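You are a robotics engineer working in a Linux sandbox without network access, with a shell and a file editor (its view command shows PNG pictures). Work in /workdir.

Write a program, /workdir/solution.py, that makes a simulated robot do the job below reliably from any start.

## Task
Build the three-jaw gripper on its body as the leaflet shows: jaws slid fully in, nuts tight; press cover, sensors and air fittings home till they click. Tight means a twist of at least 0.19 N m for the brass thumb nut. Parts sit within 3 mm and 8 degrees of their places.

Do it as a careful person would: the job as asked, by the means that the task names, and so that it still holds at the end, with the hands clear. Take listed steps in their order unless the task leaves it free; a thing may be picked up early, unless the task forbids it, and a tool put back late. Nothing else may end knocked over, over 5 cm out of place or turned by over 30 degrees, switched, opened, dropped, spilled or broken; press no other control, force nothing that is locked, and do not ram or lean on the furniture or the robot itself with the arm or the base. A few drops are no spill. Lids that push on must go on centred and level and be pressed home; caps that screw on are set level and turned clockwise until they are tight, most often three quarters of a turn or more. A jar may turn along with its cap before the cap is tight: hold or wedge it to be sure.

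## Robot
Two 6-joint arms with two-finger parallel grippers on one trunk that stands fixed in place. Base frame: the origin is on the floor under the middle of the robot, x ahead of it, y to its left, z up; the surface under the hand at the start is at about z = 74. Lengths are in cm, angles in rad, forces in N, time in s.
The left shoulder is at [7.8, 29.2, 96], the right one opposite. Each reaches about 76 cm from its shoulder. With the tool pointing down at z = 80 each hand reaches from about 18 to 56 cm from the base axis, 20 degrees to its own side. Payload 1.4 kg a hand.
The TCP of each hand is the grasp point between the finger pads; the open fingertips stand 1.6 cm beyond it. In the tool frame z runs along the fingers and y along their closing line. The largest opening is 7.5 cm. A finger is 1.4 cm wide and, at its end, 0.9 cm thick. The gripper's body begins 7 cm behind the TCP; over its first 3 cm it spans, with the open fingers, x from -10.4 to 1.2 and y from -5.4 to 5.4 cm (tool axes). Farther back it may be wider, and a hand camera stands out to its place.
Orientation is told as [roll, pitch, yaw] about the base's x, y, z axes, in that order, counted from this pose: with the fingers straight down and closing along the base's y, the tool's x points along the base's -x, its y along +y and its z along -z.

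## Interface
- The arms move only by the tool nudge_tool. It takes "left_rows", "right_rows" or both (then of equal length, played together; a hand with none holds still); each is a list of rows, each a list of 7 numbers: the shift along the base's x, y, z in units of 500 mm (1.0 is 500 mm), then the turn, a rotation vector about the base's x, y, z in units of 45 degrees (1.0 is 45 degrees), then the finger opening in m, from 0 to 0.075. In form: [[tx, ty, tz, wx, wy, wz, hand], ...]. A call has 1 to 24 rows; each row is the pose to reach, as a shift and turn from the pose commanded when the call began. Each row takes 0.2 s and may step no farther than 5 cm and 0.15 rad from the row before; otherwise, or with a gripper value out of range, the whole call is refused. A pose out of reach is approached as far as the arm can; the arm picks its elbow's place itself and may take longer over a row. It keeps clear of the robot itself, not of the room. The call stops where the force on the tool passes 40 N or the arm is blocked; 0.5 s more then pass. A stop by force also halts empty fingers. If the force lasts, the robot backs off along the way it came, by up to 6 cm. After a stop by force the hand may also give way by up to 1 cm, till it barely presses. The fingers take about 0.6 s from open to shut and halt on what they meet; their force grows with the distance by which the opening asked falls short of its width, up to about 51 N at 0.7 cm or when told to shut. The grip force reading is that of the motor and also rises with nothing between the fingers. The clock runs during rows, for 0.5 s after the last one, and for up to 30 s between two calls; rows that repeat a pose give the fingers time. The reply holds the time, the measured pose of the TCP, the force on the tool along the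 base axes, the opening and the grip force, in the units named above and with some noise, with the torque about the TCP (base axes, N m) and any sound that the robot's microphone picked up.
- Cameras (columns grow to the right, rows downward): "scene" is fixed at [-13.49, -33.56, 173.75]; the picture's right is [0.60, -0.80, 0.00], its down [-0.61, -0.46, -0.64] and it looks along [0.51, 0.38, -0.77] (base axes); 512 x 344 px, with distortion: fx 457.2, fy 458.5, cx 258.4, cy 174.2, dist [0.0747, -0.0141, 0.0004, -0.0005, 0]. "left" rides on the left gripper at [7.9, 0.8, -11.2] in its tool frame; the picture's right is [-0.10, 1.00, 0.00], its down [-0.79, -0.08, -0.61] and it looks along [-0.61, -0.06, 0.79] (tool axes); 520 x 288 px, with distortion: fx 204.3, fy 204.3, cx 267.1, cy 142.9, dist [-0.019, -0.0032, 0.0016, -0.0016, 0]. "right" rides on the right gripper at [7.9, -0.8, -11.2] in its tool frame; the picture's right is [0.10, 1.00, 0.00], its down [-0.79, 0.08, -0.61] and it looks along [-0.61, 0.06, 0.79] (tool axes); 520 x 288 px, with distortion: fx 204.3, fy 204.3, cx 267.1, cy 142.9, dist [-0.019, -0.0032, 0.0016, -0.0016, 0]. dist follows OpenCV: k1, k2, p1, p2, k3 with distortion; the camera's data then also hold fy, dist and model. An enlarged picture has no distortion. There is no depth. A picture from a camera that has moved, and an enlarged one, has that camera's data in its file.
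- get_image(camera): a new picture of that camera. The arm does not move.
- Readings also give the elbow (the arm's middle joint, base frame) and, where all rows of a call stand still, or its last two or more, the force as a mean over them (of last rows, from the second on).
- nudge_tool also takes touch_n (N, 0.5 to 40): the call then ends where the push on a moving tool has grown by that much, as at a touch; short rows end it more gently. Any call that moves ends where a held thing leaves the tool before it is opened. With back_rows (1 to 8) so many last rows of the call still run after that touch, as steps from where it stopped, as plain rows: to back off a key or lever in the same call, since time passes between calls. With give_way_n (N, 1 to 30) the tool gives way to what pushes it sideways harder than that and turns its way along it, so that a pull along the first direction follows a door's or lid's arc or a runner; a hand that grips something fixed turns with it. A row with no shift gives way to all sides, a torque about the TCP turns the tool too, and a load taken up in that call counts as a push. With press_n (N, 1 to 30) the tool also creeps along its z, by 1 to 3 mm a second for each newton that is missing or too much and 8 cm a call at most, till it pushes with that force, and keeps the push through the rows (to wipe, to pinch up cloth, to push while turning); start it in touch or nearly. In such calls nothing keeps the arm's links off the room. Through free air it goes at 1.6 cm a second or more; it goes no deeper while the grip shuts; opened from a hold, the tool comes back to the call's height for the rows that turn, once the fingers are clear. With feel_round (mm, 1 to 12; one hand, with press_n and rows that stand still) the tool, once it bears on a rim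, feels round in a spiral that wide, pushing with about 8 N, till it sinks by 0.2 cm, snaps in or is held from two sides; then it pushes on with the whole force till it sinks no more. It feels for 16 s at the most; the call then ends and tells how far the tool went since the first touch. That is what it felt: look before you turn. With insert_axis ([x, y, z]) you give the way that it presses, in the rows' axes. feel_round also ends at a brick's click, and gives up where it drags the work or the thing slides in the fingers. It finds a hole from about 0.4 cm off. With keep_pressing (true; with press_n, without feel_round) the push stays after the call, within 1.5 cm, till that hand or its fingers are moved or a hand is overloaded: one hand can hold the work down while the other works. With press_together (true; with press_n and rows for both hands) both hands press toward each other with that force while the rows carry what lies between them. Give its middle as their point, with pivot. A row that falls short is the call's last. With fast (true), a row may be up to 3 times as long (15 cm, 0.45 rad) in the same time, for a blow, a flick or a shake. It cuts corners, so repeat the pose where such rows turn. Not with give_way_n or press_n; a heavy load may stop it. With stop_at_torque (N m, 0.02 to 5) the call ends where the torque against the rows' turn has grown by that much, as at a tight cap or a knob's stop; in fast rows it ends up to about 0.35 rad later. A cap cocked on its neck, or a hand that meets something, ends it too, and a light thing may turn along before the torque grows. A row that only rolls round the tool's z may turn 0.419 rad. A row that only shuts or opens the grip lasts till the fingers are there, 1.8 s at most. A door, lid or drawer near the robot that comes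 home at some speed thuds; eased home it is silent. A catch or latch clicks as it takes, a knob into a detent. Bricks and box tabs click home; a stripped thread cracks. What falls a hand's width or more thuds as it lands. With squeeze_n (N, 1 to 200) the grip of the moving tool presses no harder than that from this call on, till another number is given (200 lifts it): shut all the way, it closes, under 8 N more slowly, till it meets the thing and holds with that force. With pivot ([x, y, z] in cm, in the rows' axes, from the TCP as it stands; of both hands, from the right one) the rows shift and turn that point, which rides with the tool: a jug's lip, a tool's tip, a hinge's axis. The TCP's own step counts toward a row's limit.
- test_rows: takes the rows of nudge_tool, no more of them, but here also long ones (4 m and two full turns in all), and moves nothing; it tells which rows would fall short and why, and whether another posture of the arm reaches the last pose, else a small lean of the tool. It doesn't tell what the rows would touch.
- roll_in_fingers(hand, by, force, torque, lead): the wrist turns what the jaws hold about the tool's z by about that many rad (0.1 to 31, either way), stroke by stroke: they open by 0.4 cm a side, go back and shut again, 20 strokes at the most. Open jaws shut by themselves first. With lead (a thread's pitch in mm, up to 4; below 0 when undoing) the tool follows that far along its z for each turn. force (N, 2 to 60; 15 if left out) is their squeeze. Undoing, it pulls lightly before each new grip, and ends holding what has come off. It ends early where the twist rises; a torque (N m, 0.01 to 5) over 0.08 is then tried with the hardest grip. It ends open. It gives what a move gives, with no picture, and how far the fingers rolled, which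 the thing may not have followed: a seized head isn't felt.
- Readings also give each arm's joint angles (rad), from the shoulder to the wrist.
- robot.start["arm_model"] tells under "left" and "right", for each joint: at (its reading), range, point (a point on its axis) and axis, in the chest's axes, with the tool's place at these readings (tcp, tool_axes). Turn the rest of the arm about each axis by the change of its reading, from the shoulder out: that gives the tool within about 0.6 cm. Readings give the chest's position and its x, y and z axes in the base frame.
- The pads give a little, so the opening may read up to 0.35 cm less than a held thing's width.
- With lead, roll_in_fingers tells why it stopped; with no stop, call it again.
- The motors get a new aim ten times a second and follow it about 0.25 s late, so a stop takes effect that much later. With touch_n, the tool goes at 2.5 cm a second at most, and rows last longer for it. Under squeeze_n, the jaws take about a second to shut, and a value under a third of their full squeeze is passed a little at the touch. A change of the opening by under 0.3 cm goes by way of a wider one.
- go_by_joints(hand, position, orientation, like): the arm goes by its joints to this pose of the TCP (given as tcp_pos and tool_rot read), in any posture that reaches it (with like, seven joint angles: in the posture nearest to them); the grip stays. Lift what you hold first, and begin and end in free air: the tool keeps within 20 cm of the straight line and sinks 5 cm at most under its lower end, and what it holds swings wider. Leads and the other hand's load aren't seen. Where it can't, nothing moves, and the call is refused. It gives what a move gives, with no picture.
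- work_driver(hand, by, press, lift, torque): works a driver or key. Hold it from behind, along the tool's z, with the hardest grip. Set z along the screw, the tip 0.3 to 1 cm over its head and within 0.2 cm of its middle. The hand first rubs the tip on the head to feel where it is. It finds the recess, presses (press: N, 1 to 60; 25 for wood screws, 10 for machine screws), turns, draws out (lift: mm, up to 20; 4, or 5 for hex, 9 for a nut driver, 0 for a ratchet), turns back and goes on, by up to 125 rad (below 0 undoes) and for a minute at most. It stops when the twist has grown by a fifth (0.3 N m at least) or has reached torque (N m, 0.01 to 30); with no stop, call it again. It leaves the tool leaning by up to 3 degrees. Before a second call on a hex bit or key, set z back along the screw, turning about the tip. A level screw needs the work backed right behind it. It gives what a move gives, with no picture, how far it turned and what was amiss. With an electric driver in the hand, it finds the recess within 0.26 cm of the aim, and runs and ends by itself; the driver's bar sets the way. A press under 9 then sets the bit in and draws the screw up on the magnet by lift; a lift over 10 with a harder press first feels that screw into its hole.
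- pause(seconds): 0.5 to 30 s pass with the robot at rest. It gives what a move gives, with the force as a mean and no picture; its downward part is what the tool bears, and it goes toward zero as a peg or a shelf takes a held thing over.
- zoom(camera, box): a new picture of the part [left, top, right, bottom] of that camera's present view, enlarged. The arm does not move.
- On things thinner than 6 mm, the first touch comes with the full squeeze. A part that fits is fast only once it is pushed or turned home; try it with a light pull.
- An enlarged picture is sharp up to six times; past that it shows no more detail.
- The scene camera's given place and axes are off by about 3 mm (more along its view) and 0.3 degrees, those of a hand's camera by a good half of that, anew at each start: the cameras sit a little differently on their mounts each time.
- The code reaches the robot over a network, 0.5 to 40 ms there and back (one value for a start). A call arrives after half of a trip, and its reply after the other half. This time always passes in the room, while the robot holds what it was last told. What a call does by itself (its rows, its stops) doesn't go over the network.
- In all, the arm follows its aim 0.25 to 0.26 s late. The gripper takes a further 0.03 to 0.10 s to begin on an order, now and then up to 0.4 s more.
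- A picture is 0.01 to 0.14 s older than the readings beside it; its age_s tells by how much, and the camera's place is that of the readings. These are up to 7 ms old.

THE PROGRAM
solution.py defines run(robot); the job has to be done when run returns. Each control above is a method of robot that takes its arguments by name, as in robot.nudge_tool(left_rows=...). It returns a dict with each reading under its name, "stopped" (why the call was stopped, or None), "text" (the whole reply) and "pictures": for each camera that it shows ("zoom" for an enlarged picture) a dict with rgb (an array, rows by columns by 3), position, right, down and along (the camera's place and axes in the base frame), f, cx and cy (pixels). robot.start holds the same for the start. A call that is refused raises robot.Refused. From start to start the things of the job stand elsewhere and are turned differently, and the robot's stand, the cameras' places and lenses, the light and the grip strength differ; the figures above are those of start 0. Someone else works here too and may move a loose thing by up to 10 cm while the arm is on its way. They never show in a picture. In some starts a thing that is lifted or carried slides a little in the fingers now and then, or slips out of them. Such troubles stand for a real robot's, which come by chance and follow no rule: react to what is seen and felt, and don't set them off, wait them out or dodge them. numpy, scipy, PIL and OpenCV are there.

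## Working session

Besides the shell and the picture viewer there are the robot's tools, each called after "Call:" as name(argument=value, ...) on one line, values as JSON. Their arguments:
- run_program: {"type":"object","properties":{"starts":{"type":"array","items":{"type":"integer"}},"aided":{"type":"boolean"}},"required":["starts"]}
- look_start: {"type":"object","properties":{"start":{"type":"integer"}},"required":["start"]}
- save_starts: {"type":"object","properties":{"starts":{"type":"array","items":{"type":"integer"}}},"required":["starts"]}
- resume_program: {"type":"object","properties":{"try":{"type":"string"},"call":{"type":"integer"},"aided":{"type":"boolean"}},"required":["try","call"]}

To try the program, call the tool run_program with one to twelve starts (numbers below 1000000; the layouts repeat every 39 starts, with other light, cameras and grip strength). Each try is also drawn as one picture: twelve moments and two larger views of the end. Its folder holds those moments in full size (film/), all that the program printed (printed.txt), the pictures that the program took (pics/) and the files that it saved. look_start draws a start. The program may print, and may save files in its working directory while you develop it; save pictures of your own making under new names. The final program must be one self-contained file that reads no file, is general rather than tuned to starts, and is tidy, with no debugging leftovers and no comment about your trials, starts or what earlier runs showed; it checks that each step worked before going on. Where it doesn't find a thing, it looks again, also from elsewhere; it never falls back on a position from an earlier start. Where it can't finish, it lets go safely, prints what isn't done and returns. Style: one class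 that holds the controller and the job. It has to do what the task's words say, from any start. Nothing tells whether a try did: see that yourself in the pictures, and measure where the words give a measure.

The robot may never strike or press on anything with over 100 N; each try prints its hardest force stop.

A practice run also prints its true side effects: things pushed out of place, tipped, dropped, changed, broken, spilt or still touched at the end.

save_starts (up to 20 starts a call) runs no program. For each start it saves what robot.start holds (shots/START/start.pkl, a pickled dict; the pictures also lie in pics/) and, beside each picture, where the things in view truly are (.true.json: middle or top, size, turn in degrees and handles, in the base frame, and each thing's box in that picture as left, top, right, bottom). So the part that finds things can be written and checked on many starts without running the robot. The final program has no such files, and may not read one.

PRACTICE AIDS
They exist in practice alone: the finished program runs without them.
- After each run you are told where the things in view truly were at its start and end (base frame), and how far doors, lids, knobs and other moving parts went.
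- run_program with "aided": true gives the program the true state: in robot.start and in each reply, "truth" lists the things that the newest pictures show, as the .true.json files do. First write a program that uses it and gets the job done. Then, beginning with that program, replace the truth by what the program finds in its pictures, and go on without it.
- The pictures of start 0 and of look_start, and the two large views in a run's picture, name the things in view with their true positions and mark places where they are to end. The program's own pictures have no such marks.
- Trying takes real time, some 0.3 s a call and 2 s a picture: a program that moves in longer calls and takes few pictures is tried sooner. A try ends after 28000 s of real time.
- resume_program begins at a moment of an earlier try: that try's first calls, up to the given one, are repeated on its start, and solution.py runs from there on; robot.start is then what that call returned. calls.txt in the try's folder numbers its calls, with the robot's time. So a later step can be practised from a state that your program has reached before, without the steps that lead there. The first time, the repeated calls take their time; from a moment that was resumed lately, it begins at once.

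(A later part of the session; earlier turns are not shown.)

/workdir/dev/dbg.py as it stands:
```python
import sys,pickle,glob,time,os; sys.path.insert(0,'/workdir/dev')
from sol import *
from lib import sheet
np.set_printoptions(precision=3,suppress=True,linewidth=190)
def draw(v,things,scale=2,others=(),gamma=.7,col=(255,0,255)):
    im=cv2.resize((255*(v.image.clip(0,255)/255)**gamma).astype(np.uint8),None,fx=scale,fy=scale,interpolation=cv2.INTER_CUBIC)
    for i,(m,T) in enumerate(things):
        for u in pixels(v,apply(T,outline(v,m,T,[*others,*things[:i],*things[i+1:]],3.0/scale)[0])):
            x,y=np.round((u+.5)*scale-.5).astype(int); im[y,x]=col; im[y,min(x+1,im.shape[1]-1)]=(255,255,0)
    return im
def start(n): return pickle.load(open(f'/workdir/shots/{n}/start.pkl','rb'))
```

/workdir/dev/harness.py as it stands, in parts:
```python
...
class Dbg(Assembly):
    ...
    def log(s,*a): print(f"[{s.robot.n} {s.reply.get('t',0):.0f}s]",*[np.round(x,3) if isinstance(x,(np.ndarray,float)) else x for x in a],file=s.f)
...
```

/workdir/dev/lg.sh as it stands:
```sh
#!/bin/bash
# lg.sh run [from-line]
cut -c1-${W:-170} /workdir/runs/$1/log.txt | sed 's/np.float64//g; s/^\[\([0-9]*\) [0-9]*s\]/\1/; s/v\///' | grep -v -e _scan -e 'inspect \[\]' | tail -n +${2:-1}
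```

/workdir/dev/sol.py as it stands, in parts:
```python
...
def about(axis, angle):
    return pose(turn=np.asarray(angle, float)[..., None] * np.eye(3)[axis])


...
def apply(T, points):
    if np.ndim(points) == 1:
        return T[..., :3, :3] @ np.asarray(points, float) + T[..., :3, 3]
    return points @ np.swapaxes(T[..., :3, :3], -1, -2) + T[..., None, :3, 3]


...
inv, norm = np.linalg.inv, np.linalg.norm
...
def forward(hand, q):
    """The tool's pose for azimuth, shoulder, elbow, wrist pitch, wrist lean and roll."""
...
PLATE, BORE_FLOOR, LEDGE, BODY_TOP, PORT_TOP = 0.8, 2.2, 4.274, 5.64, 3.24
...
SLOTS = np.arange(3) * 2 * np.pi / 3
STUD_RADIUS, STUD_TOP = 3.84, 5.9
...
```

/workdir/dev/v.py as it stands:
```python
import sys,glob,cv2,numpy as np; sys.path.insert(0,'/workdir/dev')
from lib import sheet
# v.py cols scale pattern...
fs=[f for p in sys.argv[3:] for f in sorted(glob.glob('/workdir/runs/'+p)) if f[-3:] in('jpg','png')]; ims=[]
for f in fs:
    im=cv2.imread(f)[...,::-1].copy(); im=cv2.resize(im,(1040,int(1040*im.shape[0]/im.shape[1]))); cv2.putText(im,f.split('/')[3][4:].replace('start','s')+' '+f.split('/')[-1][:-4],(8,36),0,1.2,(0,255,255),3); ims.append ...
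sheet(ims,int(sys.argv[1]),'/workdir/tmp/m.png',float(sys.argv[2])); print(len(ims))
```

View /workdir/tmp/m.png

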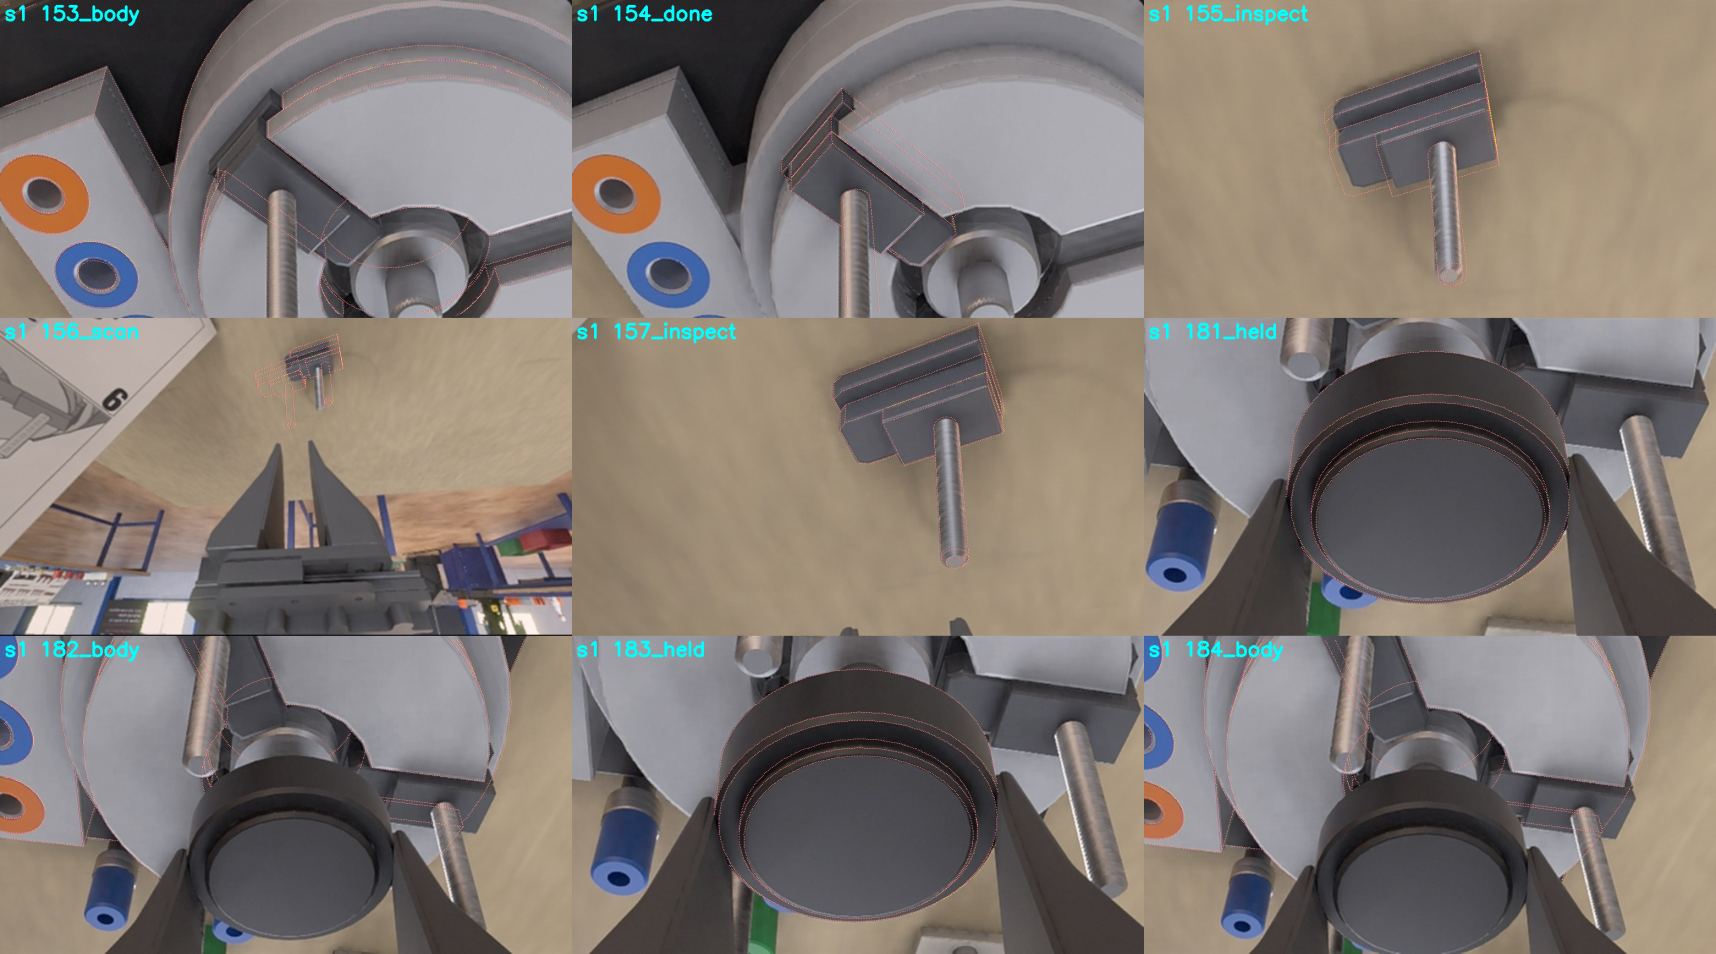

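```bash
cd /workdir; cat > tmp/a.py <<'E'
import sys; sys.path.insert(0,'/workdir/dev')
from harness import *
import re
np.set_printoptions(precision=2,suppress=True,linewidth=170)
for run in ('030_start1','030_start0','030_start2','030_start12'):
    M,_,body=pickle.load(open(f'/workdir/runs/{run}/moves.pkl','rb'))
    L=open(f'/workdir/runs/{run}/log.txt').read().splitlines()
    a=[int(l[1:].split()[0]) for l in L if 'gripped cover' in l]; b=[int(l[1:].split()[0]) for l in L if 'STEP DONE cover' in l][0]
    studs=apply(body@about(2,SLOTS),np.array([STUD_RADIUS,0,LEDGE+STUD_TOP]))
    for lo,hi in zip(a,a[1:]+[b]):
        m=[x for x in M if lo+4<x[-1]<hi-(0 if hi==b else 12)]; h,q0,J,q1,F,Tq,n=min(m,key=lambda x:forward(x[0],x[3])[2,3]+10*(norm(forward(x[0],x[3])[:2,3]-body[:2,3])>2))
        X=forward(h,q1); print(run,n,X[:3,3],'studs in tool',apply(inv(X),studs).round(2).tolist(),'F',F)
# force reading against elbow
rows=[]
for run in ('030_start1','030_start0','030_start2','030_start12'):
    M,_,body=pickle.load(open(f'/workdir/runs/{run}/moves.pkl','rb'))
    rows+=[(q1[2],norm(F)) for h,q0,J,q1,F,Tq,n in M if forward(h,q1)[2,3]>86 or q1[2]<0.8]
rows=np.array(rows)
for lo in np.arange(0,2,0.15):
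    r=rows[(rows[:,0]>=lo)&(rows[:,0]<lo+.15),1]
    if len(r): print(round(lo,2),len(r),np.median(r).round(1),r.max().round(1))
E
python3 tmp/a.py;  W=200 dev/lg.sh 030_start1 | awk '$1>=400 && $1<=430' | grep -v inspect | cut -c1-175
```

```text
030_start1 351 [42.88 10.82 83.69] studs in tool [[-1.24, 3.73, -0.21], [3.31, -1.0, -1.27], [-2.96, -2.69, 0.19]] F [-4.   3.4 10.6]
030_start1 414 [42.73 10.67 81.67] studs in tool [[-4.48, -0.03, -1.62], [1.15, 3.32, -2.77], [1.17, -3.33, -2.83]] F [ 0.6 -0.7  6.4]
030_start0 305 [48.97  5.45 81.57] studs in tool [[-3.12, 3.56, -1.48], [1.96, -0.09, -3.74], [-3.44, -3.08, -1.27]] F [-2.5  2.1  3.2]
030_start2 332 [48.94  8.96 81.84] studs in tool [[2.73, 3.0, -2.16], [1.99, -3.61, -2.16], [-3.35, 0.33, -2.61]] F [ 4.2 -2.5  5.2]
030_start12 324 [43.04  0.28 81.47] studs in tool [[2.31, -3.46, -2.51], [-3.45, -0.17, -2.99], [2.27, 3.19, -2.54]] F [-2.7 -3.7  5.1]
0.15 12 12.7 14.4
0.3 46 7.5 17.7
0.45 471 6.0 18.6
0.6 396 6.4 16.9
0.75 214 7.0 15.6
0.9 129 5.2 14.1
1.05 62 6.3 13.5
1.2 136 5.3 10.9
1.35 50 5.4 9.7
1.5 44 5.0 10.7
1.65 8 4.7 8.6
1.8 1 3.4 3.4
1.95 4 3.7 7.7
400 195_between 0.698 [ 0.009  0.054 -0.008] [-0.001 -0.002 -0.   ]
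401 reach [ 0.06  -0.051  0.092]
402 196_between 0.673 [0.053 0.036 0.056] [-0.001  0.001 -0.   ]
403 gripped cover left 4.43 4.6 pitch 12.529
405 197_held 0.662 [-0.032 -0.006  0.01   0.    -0.002  0.007] [ 0.044 -0.006  1.13 ]
405 bring 0.638 [42.943 10.639 79.64 ]
407 198_held 0.69 [ 0.003  0.014  0.003  0.013 -0.002  0.058] [ 0.046 -0.003  1.132]
408 199_body 0.714 [ 0.201  0.119  0.15   0.004 -0.004  0.006]
410 200_held 0.694 [ 0.001 -0.007 -0.005 -0.007  0.001 -0.031] [ 0.049 -0.003  1.127]
411 201_body 0.793 [ 0.073  0.122  0.011  0.004 -0.003  0.003]
412 dip (0, 0) [-0.093 -0.092 -0.628]
413 probe [-0.095 -0.014 -1.002]
414 HEARD snap
414 press 4 [-0.087 -0.041 -0.043]
418 202_body 0.801 [ 0.069  0.027  0.1    0.005 -0.008  0.001]
418 203_done cover 0.786 [ 0.012 -0.009  0.081 -0.005 -0.001 -0.   ]
418 STEP DONE cover
418 plan block ((0.8774042713598031), 'left', array([53.65 , 34.64 , 73.973]), array([46.782, 10.738, 79.674]))
426 207_between 0.751 [-0.053 -0.099 -0.012] [ 0.005  0.018 -0.001]
427 reach [ 0.032 -0.182 -0.048]
428 208_between 0.717 [-0.037  0.059  0.149] [0.004 0.003 0.001]
429 gripped block left 2.09 2.2 pitch 17.202
```

```bash
cd /workdir; W=160 dev/lg.sh 030_start1 | awk '($1>=598 && $1<=622)||($1>=698&&$1<=712)||($1>=872&&$1<=920)||($1>=1138&&$1<=1150)' | grep -v -e inspect -e reach -e between
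```

```text
607 gripped sleeve right 1.88 2.0 pitch 37.052
609 300_held 0.851 [-0.     0.019 -0.023  0.014 -0.001  0.019] [-0.116  0.002  0.988]
609 bring 0.421 [46.782 10.738 81.504]
611 301_held 0.84 [-0.01  -0.014  0.018 -0.011  0.004 -0.018] [-0.122  0.001  1.006]
612 302_body 0.551 [0.025 0.548 0.606 0.001 0.002 0.001]
612 303_stack 0.567 [ 0.036 -0.003  0.006 -0.001 -0.001 -0.01 ]
614 304_held 0.816 [ 0.006  0.005 -0.013  0.004 -0.     0.005] [-0.116  0.001  0.993]
615 305_body 0.499 [ 0.072  0.079  0.06   0.     0.    -0.   ]
615 306_stack 0.172 [-0.051  0.005 -0.002  0.     0.    -0.001]
617 TROUBLE a jaw is not seen well
617 bring 0.306 [26.  0. 74.]
698 dip (0.12, 0) [-0.253 -0.116 -0.019]
699 dip (0.12, 0) [ 0.054 -0.024 -0.258]
700 344_held 0.677 [ 0.015 -0.001 -0.036 -0.004  0.011 -0.009] [0.133 0.    0.761]
701 345_body 0.702 [ 0.202  0.549  0.314  0.006 -0.     0.002]
701 346_stack 0.626 [ 0.178 -0.009  0.009 -0.003  0.001 -0.022]
701 perch [ 0.067 -0.048  0.643]
706 347_body 0.291 [ 0.634  0.92   0.914 -0.001 -0.    -0.   ]
706 TROUBLE the body is not seen well
712 348_body 0.808 [ 0.281  0.129 -0.042  0.001 -0.012  0.002]
712 349_stack 0.605 [ 0.063  0.02   0.005 -0.001  0.001 -0.007]
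712 350_done nut 0.805 [-0.039 -0.089  0.725 -0.035  0.011 -0.   ]
712 stroke left 40 8.594
872 393_held 0.714 [-0.005 -0.001  0.008 -0.002  0.    -0.005] [ 0.082 -0.001  0.77 ]
873 394_body 0.972 [ 0.183 -0.04  -0.015  0.001 -0.003 -0.   ]
873 395_stack 0.734 [ 0.085  0.018  0.008 -0.001  0.001 -0.006]
874 dip (0, 0) [-0.06   0.062 -0.225]
875 396_held 0.712 [ 0.001  0.001 -0.004  0.001  0.001 -0.002] [ 0.084 -0.001  0.765]
876 397_body 0.956 [ 0.112 -0.065 -0.096  0.    -0.003  0.   ]
876 398_stack 0.727 [ 0.212 -0.067  0.014 -0.002 -0.    -0.015]
876 perch [-0.122  0.158  0.724]
877 dip (0, 0) [-0.061 -0.018 -0.223]
878 399_held 0.701 [ 0.001  0.003 -0.     0.007 -0.     0.012] [ 0.085 -0.002  0.765]
879 400_body 0.981 [ 0.022 -0.094 -0.065  0.001 -0.002 -0.   ]
879 401_stack 0.588 [ 0.253 -0.038  0.019  0.002  0.001 -0.013]
879 perch [-0.083  0.102  0.688]
881 402_held 0.712 [ 0.04  -0.005 -0.019 -0.006 -0.029 -0.001] [ 0.102 -0.003  0.748]
882 403_body 0.92 [ 0.23  -0.099  0.053  0.001 -0.003 -0.   ]
882 404_stack 0.691 [ 0.076  0.034  0.003 -0.003 -0.001 -0.005]
884 405_held 0.664 [-0.002  0.001  0.001  0.002 -0.     0.   ] [ 0.1   -0.003  0.749]
885 406_body 0.963 [ 0.177 -0.07  -0.037  0.001 -0.002 -0.   ]
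885 407_stack 0.75 [ 0.095  0.036 -0.006 -0.    -0.002 -0.009]
886 dip (0, 0) [-0.109  0.026 -0.195]
887 dip (0, 0) [ 0.092  0.06  -0.162]
888 dip (0, 0) [-0.06  -0.058 -0.136]
889 408_held 0.702 [-0.174 -0.03   0.275 -0.027 -0.014 -0.04 ] [-0.084 -0.017  1.025]
890 409_body 0.951 [ 0.04  -0.141 -0.041  0.001 -0.003  0.   ]
890 410_stack 0.596 [ 0.24  -0.024  0.022  0.002 -0.    -0.017]
890 perch [ 0.138 -0.16   0.583]
891 dip (0.12, 0) [ 0.058  0.096 -0.304]
892 dip (0.12, 0) [-0.031 -0.181 -0.321]
893 dip (0.12, 0) [ 0.096  0.039 -0.302]
894 dip (0.12, 0) [-0.12  -0.107 -0.292]
895 dip (-0.12, 0) [ 0.138 -0.04  -0.292]
896 dip (-0.12, 0) [ 0.102 -0.095 -0.293]
897 dip (-0.12, 0) [ 0.182  0.007 -0.279]
898 dip (-0.12, 0) [-0.133 -0.055 -0.126]
900 411_held 0.676 [ 0.15   0.018 -0.225 -0.003  0.004 -0.001] [0.071 0.005 0.801]
901 412_body 0.922 [ 0.324  0.004  0.037  0.001 -0.003 -0.   ]
901 413_stack 0.595 [ 0.163  0.016 -0.011 -0.004 -0.003 -0.003]
903 414_held 0.653 [ 0.013  0.011 -0.023  0.023  0.     0.03 ] [ 0.083 -0.001  0.778]
904 415_body 0.95 [ 0.209 -0.026 -0.028  0.    -0.001  0.   ]
904 416_stack 0.623 [ 0.122  0.001 -0.007  0.     0.004  0.01 ]
905 dip (0, 0) [-0.088 -0.043 -0.189]
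906 dip (0, 0) [ 0.063  0.151 -0.169]
907 dip (0, 0) [ 0.197 -0.234 -0.009]
908 dip (0, 0) [-0.049  0.147 -0.174]
909 dip (0, 0.12) [-0.028  0.015 -0.195]
910 417_held 0.687 [ 0.002 -0.024  0.    -0.041 -0.003 -0.063] [0.084 0.002 0.778]
911 418_body 0.981 [ 0.115  0.012 -0.109  0.001 -0.002 -0.   ]
911 419_stack 0.745 [ 0.236 -0.059  0.038  0.001  0.002 -0.002]
911 perch [-0.031  0.162  0.709]
912 dip (0, -0.12) [ 0.141 -0.255 -0.001]
913 dip (0, -0.12) [-0.005  0.219 -0.191]
914 dip (0, -0.12) [-0.198  0.    -0.194]
915 dip (0, -0.12) [ 0.195  0.055 -0.007]
918 TROUBLE the nut does not go in
918 bring 0.36 [38. -8. 74.]
1138 502_held 0.714 [ 0.012 -0.105  0.002 -0.078 -0.011 -0.084] [-0.18  -0.009  1.094]
1139 503_body 0.423 [-1.076  0.491  0.473  0.004 -0.    -0.   ]
1139 504_stack 0.608 [ 1.365  0.09  -0.02  -0.001  0.     0.003]
1139 perch [ 0.058 -0.02   0.579]
1144 505_body 0.274 [ 0.202 -0.542  0.9   -0.    -0.     0.   ]
1144 TROUBLE the body is not seen well
1150 506_body 0.852 [ 0.382  0.15  -0.102  0.004 -0.011  0.007]
1150 507_stack 0.752 [ 0.207  0.013 -0.011  0.    -0.003 -0.037]
1150 508_done nut 0.818 [-0.074  0.08   0.722  0.026  0.021  0.   ]
1150 stroke left 39 8.594
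```

```bash
cd /workdir; python3 dev/v.py 3 0.55 '030_start1/v/30[2356]*' '030_start1/v/34[57]*'  '030_start1/v/39[678]*' '030_start1/v/50[345]*'
```

```text
12
```

View /workdir/tmp/m.png

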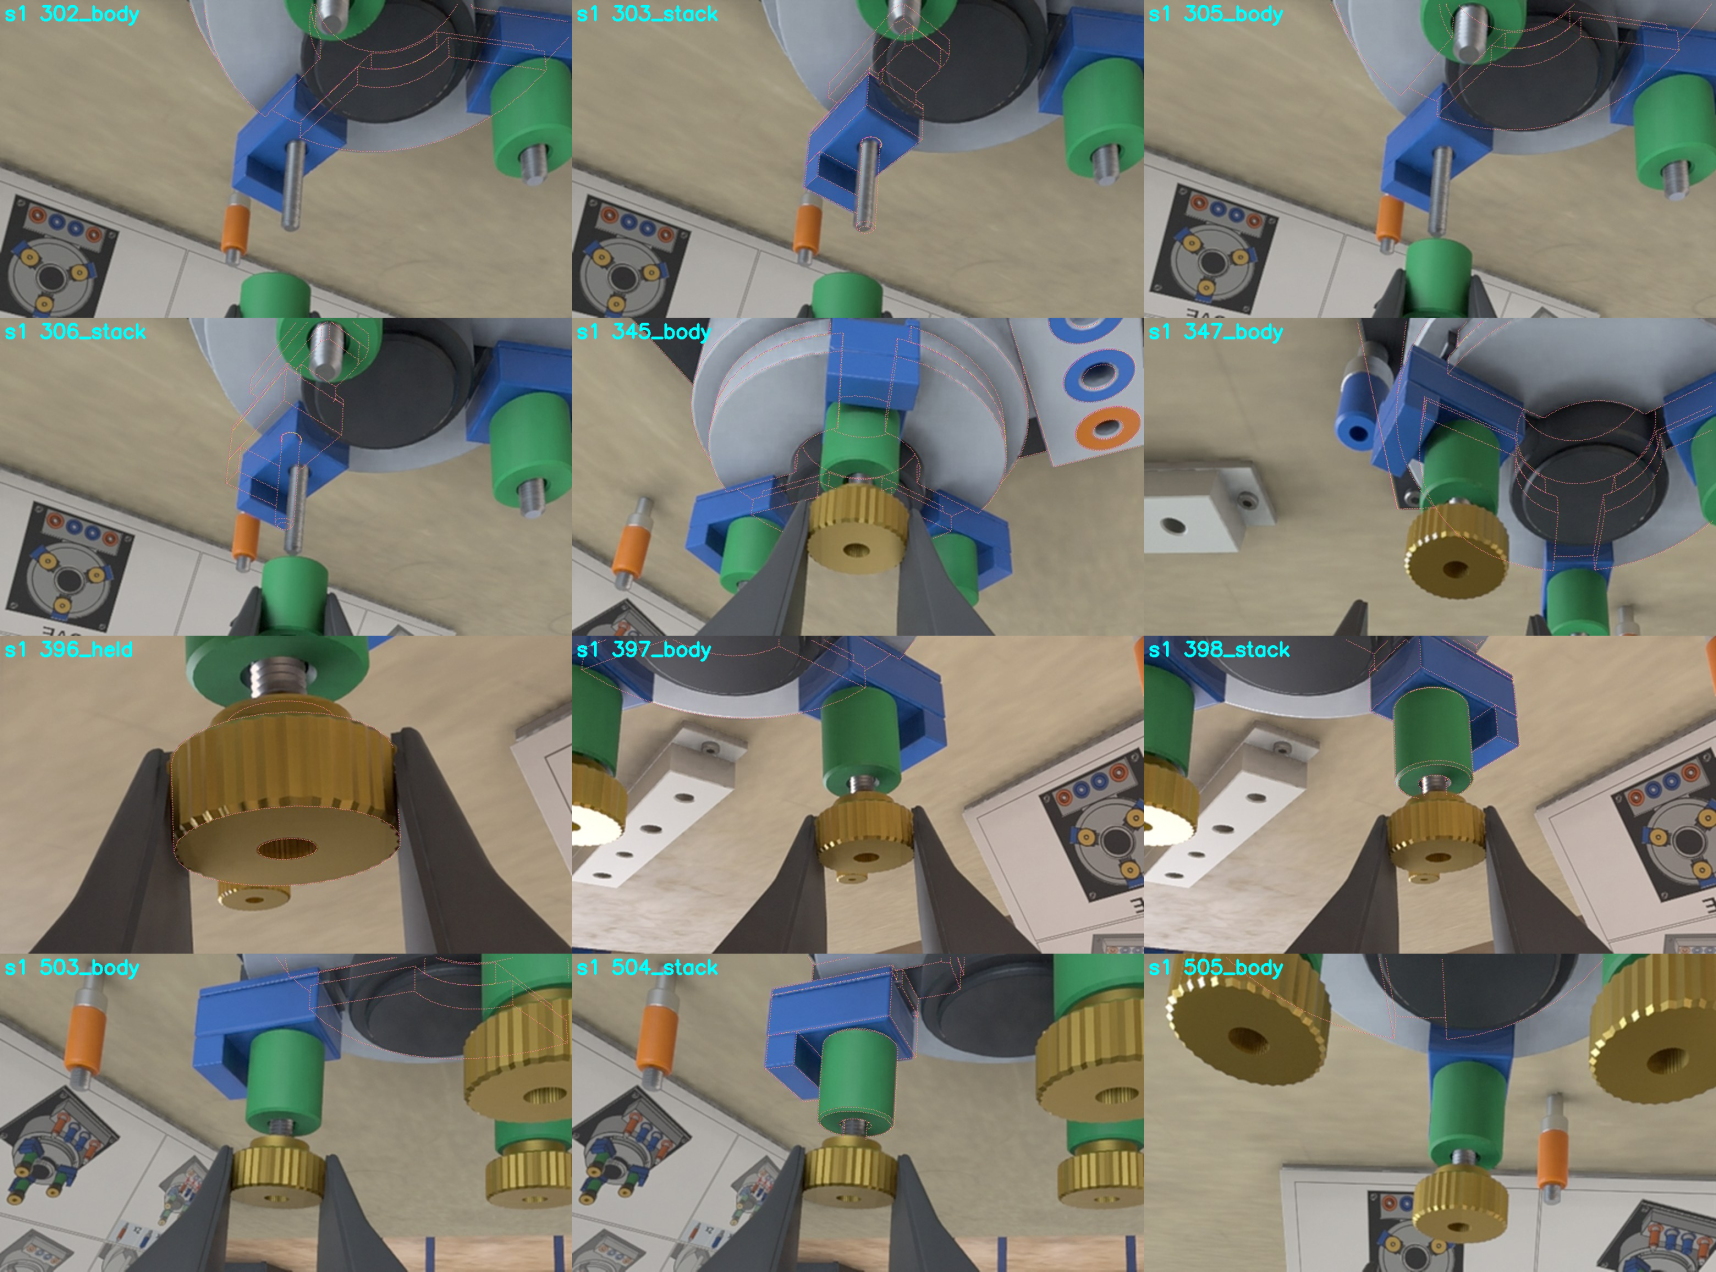

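```bash
cd /workdir; W=140 dev/lg.sh 030_start2 | awk '($1>=560 && $1<=720)' | grep -v -e inspect -e between | head -90; sed -n 600,625p runs/030_start2/calls.txt | tr '\n' ';'
```

```text
560 298_held 0.639 [-0.016 -0.     0.032  0.003 -0.001  0.015] [-0.112  0.009  1.163]
561 299_body 0.853 [ 0.016  0.196 -0.015  0.     0.002  0.005]
561 300_stack 0.799 [ 0.134 -0.012 -0.009  0.003  0.002 -0.004]
561 perch [ 0.056 -0.006  0.632]
566 301_body 0.795 [-0.029 -0.13   0.095 -0.002 -0.001 -0.002]
566 302_stack 0.795 [ 0.067  0.062 -0.011  0.005  0.004 -0.024]
566 303_done nut 0.873 [ 0.092 -0.028  0.611 -0.011 -0.006  0.   ]
566 stroke left 39 8.594
569 304_body 0.916 [-0.064  0.235  0.038  0.002  0.006  0.003]
569 305_stack 0.704 [ 0.187 -0.001 -0.001  0.002  0.001 -0.01 ]
569 306_done nut 0.765 [-0.103  0.12   0.758  0.018  0.028  0.   ]
570 reach [-0.063 -0.009 -0.05 ]
571 gripped nut left 2.35 2.4 pitch 8.842
579 307_body 0.885 [-0.307  0.01   0.019  0.003  0.007 -0.002]
579 308_stack 0.702 [ 0.142 -0.039  0.004  0.004 -0.    -0.013]
579 309_done nut 0.774 [-0.131  0.116  0.675  0.015  0.024 -0.   ]
580 reach [-0.003  0.02  -0.044]
581 gripped nut left 2.36 2.4 pitch 8.711
589 310_body 0.857 [-0.259 -0.038  0.031  0.002  0.006 -0.002]
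589 311_stack 0.737 [ 0.127 -0.022 -0.008 -0.004  0.001 -0.015]
589 312_done nut 0.78 [-0.116  0.048  0.603  0.02   0.019 -0.   ]
590 reach [-0.099  0.013 -0.048]
591 gripped nut left 2.35 2.4 pitch 8.829
599 313_body 0.901 [-0.116 -0.071  0.064  0.001  0.002 -0.001]
599 314_stack 0.746 [ 0.109 -0.016 -0.007 -0.004  0.004 -0.013]
599 315_done nut 0.785 [-0.12   0.07   0.579  0.028  0.016  0.   ]
600 reach [-0.046 -0.051 -0.035]
601 gripped nut left 2.36 2.4 pitch 8.661
609 316_body 0.905 [-0.165 -0.05   0.042  0.     0.004 -0.003]
609 317_stack 0.746 [ 0.095 -0.037 -0.001 -0.004 -0.001 -0.017]
609 318_done nut 0.806 [-0.056  0.055  0.462  0.025  0.016  0.   ]
610 reach [ 0.03  -0.015 -0.012]
611 gripped nut left 2.33 2.4 pitch 8.71
619 319_body 0.914 [-0.126  0.041  0.09  -0.001  0.004 -0.001]
619 320_stack 0.691 [ 0.062 -0.029 -0.002 -0.002  0.004 -0.016]
619 321_done nut 0.787 [-0.063  0.069  0.431  0.021  0.021  0.   ]
620 reach [-0.026  0.07  -0.007]
621 gripped nut left 2.31 2.4 pitch 8.544
629 322_body 0.912 [-0.188  0.006  0.011  0.002  0.005 -0.002]
629 323_stack 0.667 [ 0.245 -0.007  0.004 -0.001  0.004 -0.001]
629 324_done nut 0.776 [-0.116  0.041  0.337  0.019  0.014  0.   ]
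630 reach [ 0.118 -0.084 -0.029]
631 gripped nut left 2.34 2.4 pitch 8.608
649 325_body 0.889 [-0.227  0.038 -0.006  0.003  0.006 -0.002]
649 326_stack 0.726 [ 0.162 -0.026 -0.008 -0.004  0.003 -0.013]
649 327_done nut 0.797 [-0.116  0.057  0.295  0.021  0.018 -0.   ]
650 reach [0.029 0.028 0.144]
651 gripped nut left 2.36 2.4 pitch 8.655
669 328_body 0.904 [-0.13  -0.066  0.042  0.001  0.004 -0.002]
669 329_stack 0.746 [ 0.146 -0.028 -0.007 -0.004 -0.002 -0.01 ]
669 330_done nut 0.769 [-0.105  0.082  0.262  0.027  0.023 -0.   ]
670 reach [-0.03   0.041 -0.099]
671 gripped nut left 2.35 2.4 pitch 8.765
689 331_body 0.838 [-0.487  0.099 -0.015  0.005  0.012  0.   ]
689 332_stack 0.696 [ 0.163 -0.059  0.007 -0.001  0.003 -0.011]
689 333_done nut 0.773 [-0.074  0.047  0.073  0.022  0.004 -0.   ]
690 reach [ 0.002 -0.108 -0.128]
691 gripped nut left 2.34 2.4 pitch 8.602
701 twist 30 0.183 0.092
702 twist 33 0.484 0.393
703 twist 34 0.432 0.341
709 334_body 0.828 [ 0.074  0.187  0.333 -0.     0.001  0.002]
709 335_stack 0.799 [ 0.087  0.062 -0.003  0.003  0.005 -0.005]
709 336_done nut 0.793 [ 0.091 -0.152  0.21  -0.018 -0.024  0.   ]
709 plan nut ((1.5025667393731816), 'right', array([62.392, -7.679, 73.385]), array([47.094,  5.924, 83.904]))
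719 reach [ 0.028 -0.009  0.011]
600 905.4 s nudge_tool;601 906.5 s nudge_tool;602 909.2 s nudge_tool;603 912.1 s nudge_tool;604 914.6 s nudge_tool;605 915.4 s nudge_tool;606 916.5 s nudge_tool;607 921.9 s nudge_tool;608 923.8 s nudge_tool;609 923.8 s zoom;610 927.9 s nudge_tool;611 929.0 s nudge_tool;612 931.8 s nudge_tool;613 934.5 s nudge_tool;614 937.0 s nudge_tool;615 937.8 s nudge_tool;616 938.9 s nudge_tool;617 944.3 s nudge_tool;618 946.3 s nudge_tool;619 946.3 s zoom;620 950.5 s nudge_tool;621 951.6 s nudge_tool;622 954.3 s nudge_tool;623 957.1 s nudge_tool;624 959.6 s nudge_tool;625 960.3 s nudge_tool;
```

```bash
cd /workdir; for r in 0 1 2 12; do echo == $r; W=140 dev/lg.sh 030_start$r | grep -e twist -e 'stroke' -e 'done nut'| awk '/twist/{printf "%s:%.2f ",$3,$5} /stroke/{printf "\n[%s %s %s] ",$1,$3,$4} /done nut/{printf "|"}'; echo; done
```

```text
== 0
|
[574 left 40] ||||||||||18:0.17 19:0.24 20:0.29 21:0.27 ||
[748 right 26] ||
[756 left 27] |||||||||||||||6:0.19 7:0.24 8:0.28 9:0.29 ||||||
[1050 left 21] |||||||||||||||||||9:0.14 16:0.35 17:0.29 18:0.19 19:0.32 20:0.38 ||||
== 1
|
[712 left 40] ||||||||||18:0.15 19:0.14 20:0.23 21:0.24 22:0.33 ||
[966 left 39] ||||||||||27:0.23 28:0.18 29:0.24 30:0.23 31:0.20 32:0.31 33:0.41 ||
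[1150 left 39] ||||||||||27:0.16 28:0.24 29:0.44 |
== 2
|
[566 left 39] ||||||||||30:0.09 33:0.39 34:0.34 ||
[737 left 39] ||||||||||27:0.10 28:0.21 29:0.24 30:0.29 31:0.32 ||
[990 left 27] |||||||||||||||3:0.09 6:0.14 7:0.13 8:0.23 9:0.26 10:0.25 ||||
== 12
|
[610 right 39] ||||||||||30:0.17 31:0.21 32:0.41 33:0.39 ||
[775 right 31] |||||||||||||9:0.11 10:0.15 11:0.20 12:0.19 13:0.34 14:0.45 ||
[1000 left 25] |9:0.10 |||||||||||||||12:0.18 13:0.11 14:0.23 15:0.36 16:0.26 17:0.31 ||||
```

```bash
cd /workdir; W=150 dev/lg.sh 030_start1 | awk '($1>=1285 && $1<=1430)' | head -110
```

```text
1285 twist 29 0.541 0.442
1291 539_body 0.885 [ 0.196  0.11   0.097  0.001 -0.004  0.003]
1291 540_stack 0.491 [ 0.016  0.019 -0.011  0.002  0.001 -0.011]
1291 541_done nut 0.72 [ 0.024  0.185  0.29   0.02  -0.006  0.   ]
1291 STEP DONE nut
1291 plan fitting ((1.2629734709459968), 'left', array([42.293,  3.497, 74.528]), array([34.989,  9.134, 75.94 ]))
1296 TROUBLE the fitting is not recognised from close by
1299 plan fitting ((4.643864506553406), 'right', array([38.015,  4.41 , 75.002]), array([34.989,  9.134, 75.94 ]))
1303 TROUBLE the fitting is not recognised from close by
1306 plan fitting None
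1306 TROUBLE no fitting is found that can be gripped
1312 548_inspect [('fitting', 0, 0.73)]
1316 551_inspect [('fitting', 0, 0.74)]
1319 plan fitting ((0.9308663965473661), 'right', array([38.315,  3.135, 73.933]), array([34.989,  9.134, 75.94 ]))
1323 558_inspect [('fitting', 0, 0.74)]
1328 560_between 0.842 [-0.047  0.059 -0.006] [-0.004  0.001 -0.003]
1329 reach [0.288 0.45  3.242]
1330 reach [0.328 0.447 3.23 ]
1331 reach [0.348 0.417 3.221]
1331 TROUBLE the right hand does not get to its place
1334 plan fitting ((0.6780469289809845), 'left', array([37.944,  2.601, 74.172]), array([34.989,  9.134, 75.94 ]))
1339 563_inspect [('fitting', 0, 0.73)]
1344 565_between 0.858 [ 0.034  0.101 -0.15 ] [-0.002  0.002  0.019]
1345 reach [ 0.753 -0.249  3.06 ]
1346 reach [ 0.772 -0.292  3.066]
1347 reach [ 0.719 -0.314  3.046]
1347 TROUBLE the left hand does not get to its place
1350 plan fitting ((0.8035305339376198), 'left', array([37.981,  2.744, 74.033]), array([34.989,  9.134, 75.94 ]))
1354 568_inspect [('fitting', 0, 0.69)]
1359 570_between 0.65 [-0.025  0.029 -0.044] [-0.001  0.001 -0.014]
1360 reach [ 0.053 -0.041  0.253]
1361 reach [0.155 0.059 0.063]
1362 571_between 0.717 [-0.073 -0.034  0.046] [ 0.005 -0.004 -0.011]
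1363 gripped fitting left 1.33 1.5 pitch 5.392
1365 572_held 0.693 [ 0.036 -0.008 -0.042  0.002 -0.007 -0.052] [-0.211  0.002  1.095]
1365 bring 0.274 [34.989  9.134 75.94 ]
1368 573_held 0.651 [-0.026 -0.009  0.035 -0.002  0.004 -0.024] [-0.233 -0.     1.13 ]
1369 574_body 0.705 [-0.045  0.17   0.04  -0.003 -0.005  0.003]
1371 575_held 0.687 [ 0.008  0.001 -0.01  -0.001 -0.001  0.006] [-0.226  0.     1.12 ]
1372 576_body 0.665 [-0.067  0.045  0.149 -0.005 -0.012 -0.001]
1373 dip (0, 0) [-0.063 -0.084 -0.371]
1374 probe [-0.112 -0.04  -0.973]
1375 press 7 [-0.144 -0.028  0.238]
1376 press 10 [-0.067  0.037  0.237]
1377 press 14 [-0.089  0.076  0.188]
1378 press 18 [-0.133  0.077  0.122]
1379 press 22 [-0.159  0.124  0.036]
1380 press 25 [-0.18   0.145 -0.069]
1382 TROUBLE the fitting does not click
1382 bring 0.26 [46. 30. 74.]
1389 set down [ 0.082 -0.034 -0.044] [-3.9  1.   3.1]
1390 set down [ 0.085 -0.038 -0.075] [ 0.  -0.3  5.1]
1393 plan fitting ((0.5442841934269368), 'left', array([46.119, 30.011, 74.113]), array([34.989,  9.134, 75.94 ]))
1397 583_inspect [('fitting', 0, 0.68)]
1401 584_between 0.694 [-0.102 -0.171 -0.077] [0.002 0.    0.007]
1402 reach [ 0.043 -0.002  0.003]
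1403 585_between 0.743 [-0.005  0.018  0.06 ] [-0.001  0.002 -0.008]
1404 gripped fitting left 1.34 1.5 pitch 12.153
1406 586_held 0.728 [ 0.017  0.017 -0.024  0.019 -0.004  0.069] [ 0.045 -0.001  1.011]
1406 bring 0.296 [34.989  9.134 75.94 ]
1408 587_held 0.654 [ 0.     0.003 -0.004  0.007  0.002  0.04 ] [ 0.047 -0.003  1.006]
1409 588_body 0.692 [-0.049 -0.051  0.036  0.001 -0.004  0.   ]
1411 589_held 0.667 [-0.001 -0.004  0.005 -0.006 -0.    -0.029] [ 0.046 -0.002  1.012]
1412 590_body 0.689 [-0.032  0.078  0.1   -0.001 -0.006  0.003]
1413 dip (0, 0) [ 0.024  0.007 -0.402]
1414 probe [-0.143 -0.052 -0.884]
1415 press 7 [-0.168 -0.069  0.247]
1416 press 10 [-0.177 -0.02   0.017]
1417 HEARD snap
1417 press 14 [-0.217 -0.005 -0.195]
1421 591_body 0.684 [-0.039 -0.068  0.138  0.001 -0.004 -0.   ]
1421 592_done fitting 0.85 [-0.018  0.004  0.026 -0.004 -0.002 -0.   ]
1421 plan fitting ((1.1355509821185925), 'left', array([42.167,  3.525, 74.554]), array([34.923, 11.734, 75.94 ]))
1426 TROUBLE the fitting is not recognised from close by
```

```bash
cd /workdir; python3 dev/v.py 3 0.55 '030_start1/v/54[2345]*' '030_start1/v/55[78]*' '030_start1/v/56[05]*'  '030_start1/v/57[56]*' '030_start1/v/59[34]*'; W=150 dev/lg.sh 030_start1 | awk '($1<=120)' | grep fitting
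```

```text
12
40 025_inspect [('fitting', 0, 0.7)]
42 027_inspect [('fitting', 0, 0.68)]
52 036_inspect [('fitting', 0, 0.53)]
```

View /workdir/tmp/m.png

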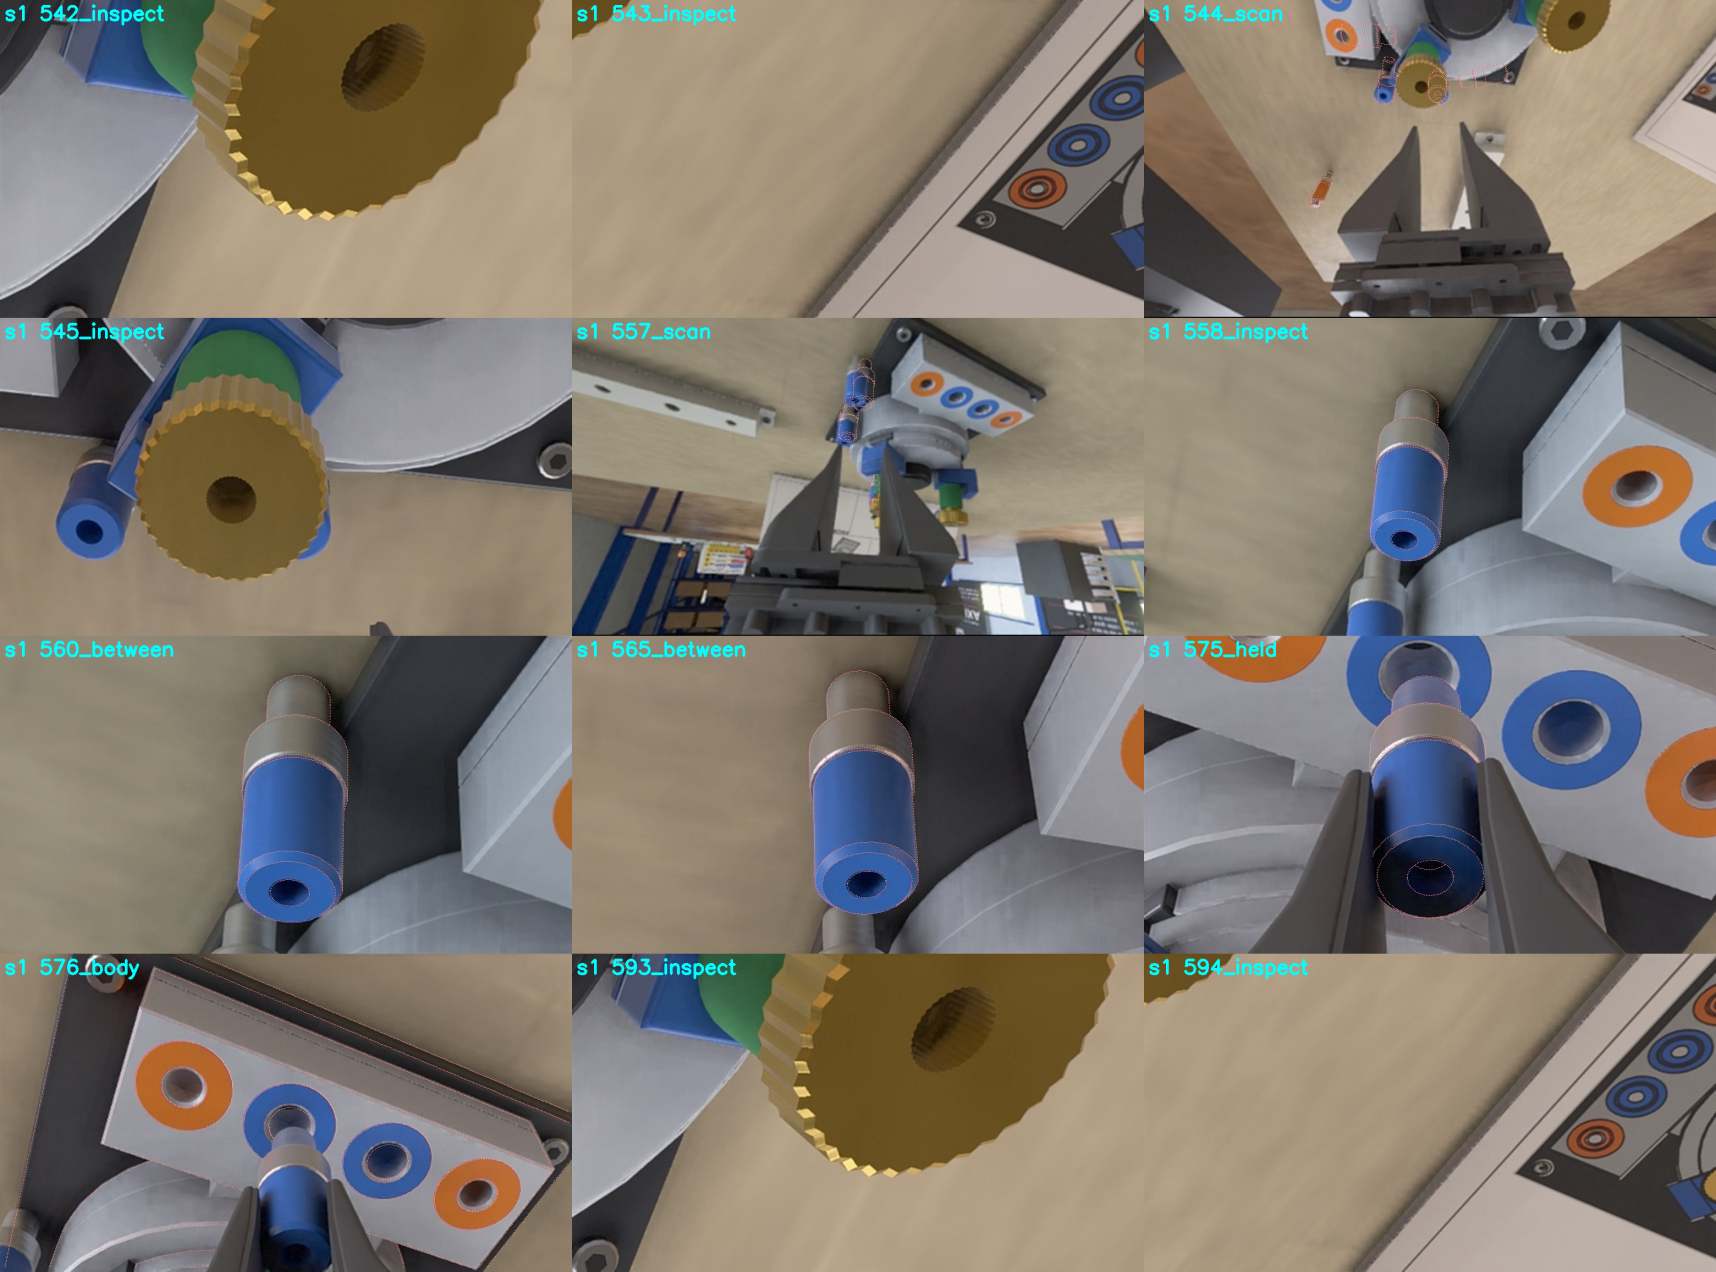

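```bash
cd /workdir; cat > tmp/a.py <<'E'
import sys; sys.path.insert(0,'/workdir/dev')
from harness import *
np.set_printoptions(precision=2,suppress=True,linewidth=170)
run='030_start1'
M,_,body=pickle.load(open(f'/workdir/runs/{run}/moves.pkl','rb'))
tops=apply(body@about(2,SLOTS),np.array([STUD_RADIUS,0,LEDGE+5.03+1.4]))
blk=apply(body@about(2,SLOTS),np.array([STUD_RADIUS+1.8,0,LEDGE+1.4+2.31]))
for h,q0,J,q1,F,Tq,n in M:
    if n in(1327,1329,1331,1343,1345,1347,1361,1374,1376,1378,1380,1416,1417):
        X=forward(h,q1); print(n,h,X[:3,3],'pitch',np.degrees(np.arcsin(-X[2,0])).round(1),'F',F,'T',Tq,'\n   nuts',apply(inv(X),tops).round(1).tolist(),'blk',apply(inv(X),blk).round(1).tolist())
E
python3 tmp/a.py; python3 - <<'E'
import pickle
d=pickle.load(open('/workdir/shots/0/start.pkl','rb')); print(d.keys()); print(d['text'][:1500] if 'text' in d else '')
E
```

```text
1327 right [37.79  2.69 81.67] pitch 25.8 F [-2.1 -2.1 10.9] T [ 0.72 -0.58  0.06] 
   nuts [[-11.4, 4.5, 2.2], [-7.4, 9.5, 0.4], [-5.5, 3.2, -0.6]] blk [[-11.7, 3.8, 5.4], [-5.9, 11.2, 2.8], [-3.1, 2.0, 1.2]]
1329 right [37.74  2.81 81.6 ] pitch 26.4 F [-5.1 -4.7 13.6] T [ 0.81 -0.46  0.12] 
   nuts [[-11.4, 4.3, 2.3], [-7.4, 9.4, 0.5], [-5.6, 3.1, -0.6]] blk [[-11.7, 3.7, 5.5], [-5.9, 11.1, 2.8], [-3.2, 1.8, 1.2]]
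1331 right [37.8   2.78 81.57] pitch 26.7 F [-5.3 -4.3 13.1] T [ 0.88 -0.59  0.1 ] 
   nuts [[-11.4, 4.4, 2.3], [-7.4, 9.4, 0.5], [-5.5, 3.1, -0.6]] blk [[-11.7, 3.7, 5.5], [-5.9, 11.1, 2.8], [-3.1, 1.9, 1.2]]
1343 left [38.09  2.2  81.55] pitch 25.0 F [-1.8  0.5  8.5] T [ 0.27 -0.13  0.08] 
   nuts [[-11.4, 5.0, 1.7], [-7.4, 10.0, -0.2], [-5.5, 3.7, -1.0]] blk [[-11.8, 4.5, 4.9], [-6.0, 11.8, 2.0], [-3.1, 2.5, 0.9]]
1345 left [38.23  2.34 81.27] pitch 27.8 F [-5.8 -0.7 11.9] T [ 0.65 -0.39  0.23] 
   nuts [[-11.2, 5.1, 2.0], [-7.2, 10.0, -0.1], [-5.4, 3.7, -1.0]] blk [[-11.4, 4.6, 5.2], [-5.6, 11.8, 2.1], [-3.0, 2.5, 0.8]]
1347 left [38.2   2.28 81.26] pitch 27.5 F [-5.2 -0.4 12.3] T [ 0.64 -0.34  0.2 ] 
   nuts [[-11.3, 5.1, 1.9], [-7.3, 10.1, -0.2], [-5.5, 3.7, -1.1]] blk [[-11.5, 4.6, 5.1], [-5.7, 11.8, 2.0], [-3.1, 2.5, 0.7]]
1361 left [38.22  2.83 78.41] pitch 5.4 F [ 1.1 -0.7 -0.6] T [ 0.02  0.01 -0.01] 
   nuts [[11.0, 1.2, -7.3], [9.5, -5.3, -7.2], [4.6, -0.7, -6.8]] blk [[12.4, 2.5, -4.7], [10.2, -7.0, -4.6], [3.1, -0.3, -3.9]]
1374 left [34.46  9.01 80.62] pitch 5.4 F [-0.8 -0.3  7. ] T [ 0.09  0.12 -0.03] 
   nuts [[-11.9, -4.7, -3.0], [-8.4, 1.0, -3.3], [-5.3, -4.9, -3.6]] blk [[-13.2, -5.5, -0.1], [-8.1, 2.8, -0.6], [-3.5, -5.8, -1.0]]
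1376 left [34.5   9.09 80.53] pitch 5.4 F [-0.3 -0.6 12.5] T [ 0.2   0.05 -0.02] 
   nuts [[-11.8, -4.7, -3.0], [-8.3, 0.9, -3.4], [-5.2, -4.9, -3.7]] blk [[-13.1, -5.6, -0.2], [-8.0, 2.8, -0.7], [-3.4, -5.8, -1.1]]
1378 left [34.44  9.12 80.41] pitch 5.4 F [-2.   0.7 16.7] T [ 0.27 -0.17  0.05] 
   nuts [[-11.8, -4.8, -3.2], [-8.4, 0.9, -3.5], [-5.2, -5.0, -3.8]] blk [[-13.2, -5.6, -0.3], [-8.1, 2.7, -0.8], [-3.4, -5.9, -1.2]]
1380 left [34.39  9.14 80.22] pitch 5.7 F [-4.3  1.2 22.2] T [ 0.39 -0.4   0.12] 
   nuts [[-11.9, -4.9, -3.3], [-8.5, 0.8, -3.7], [-5.3, -5.0, -4.0]] blk [[-13.2, -5.7, -0.5], [-8.2, 2.6, -0.9], [-3.5, -5.9, -1.4]]
1416 left [34.59  9.23 80.21] pitch 12.3 F [ 0.8  0.5 11. ] T [0.12 0.08 0.  ] 
   nuts [[-12.1, 4.5, -1.9], [-5.8, 6.1, -3.3], [-7.6, -0.3, -2.9]] blk [[-13.2, 5.0, 1.1], [-4.0, 7.4, -0.9], [-6.6, -2.0, -0.4]]
1417 left [34.57  9.23 80.  ] pitch 12.1 F [ 0.5  0.3 11.8] T [0.08 0.15 0.  ] 
   nuts [[-12.2, 4.5, -2.2], [-5.9, 6.1, -3.5], [-7.7, -0.3, -3.2]] blk [[-13.3, 5.0, 0.8], [-4.1, 7.4, -1.2], [-6.7, -2.0, -0.6]]
dict_keys(['stopped', 'text', 't', 'left_tcp_pos', 'left_tool_rot', 'left_ft_force', 'left_ft_torque', 'left_width', 'left_finger_force', 'left_joint angles', 'left_elbow', 'right_tcp_pos', 'right_tool_rot', 'right_ft_force', 'right_ft_torque', 'right_width', 'right_finger_force', 'right_joint angles', 'right_elbow', 'chest position', 'chest axes', 'pictures', 'arm_model'])
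t: 0.0
left_tcp_pos: [27.83, 18.31, 102.19]
left_tool_rot: [-0.01, 0.0, -0.004]
left_ft_force: [-0.1, 0.7, -0.3]
left_ft_torque: [0.02, 0.01, -0.02]
left_width: 7.53
left_finger_force: 0.2
left_joint angles: [0.415, 0.065, 0.0, 1.592, 1.482, 1.562, 0.41]
left_elbow: [9.43, 28.48, 122.21]
right_tcp_pos: [28.71, -42.21, 97.47]
right_tool_rot: [-0.012, 0.009, -0.004]
right_ft_force: [0.5, 0.7, -0.4]
right_ft_torque: [0.01, 0.0, 0.03]
right_width: 7.5
right_finger_force: 0.0
right_joint angles: [-0.415, 0.098, 0.0, 1.744, 1.302, 1.585, -0.412]
right_elbow: [10.21, -31.76, 122.33]
chest position: [0.01, -0.0, 96.02]
chest axes: [[1.0, -0.0002, 0.0], [0.0002, 1.0, 0.0], [0.0, 0.0, 1.0]]
```

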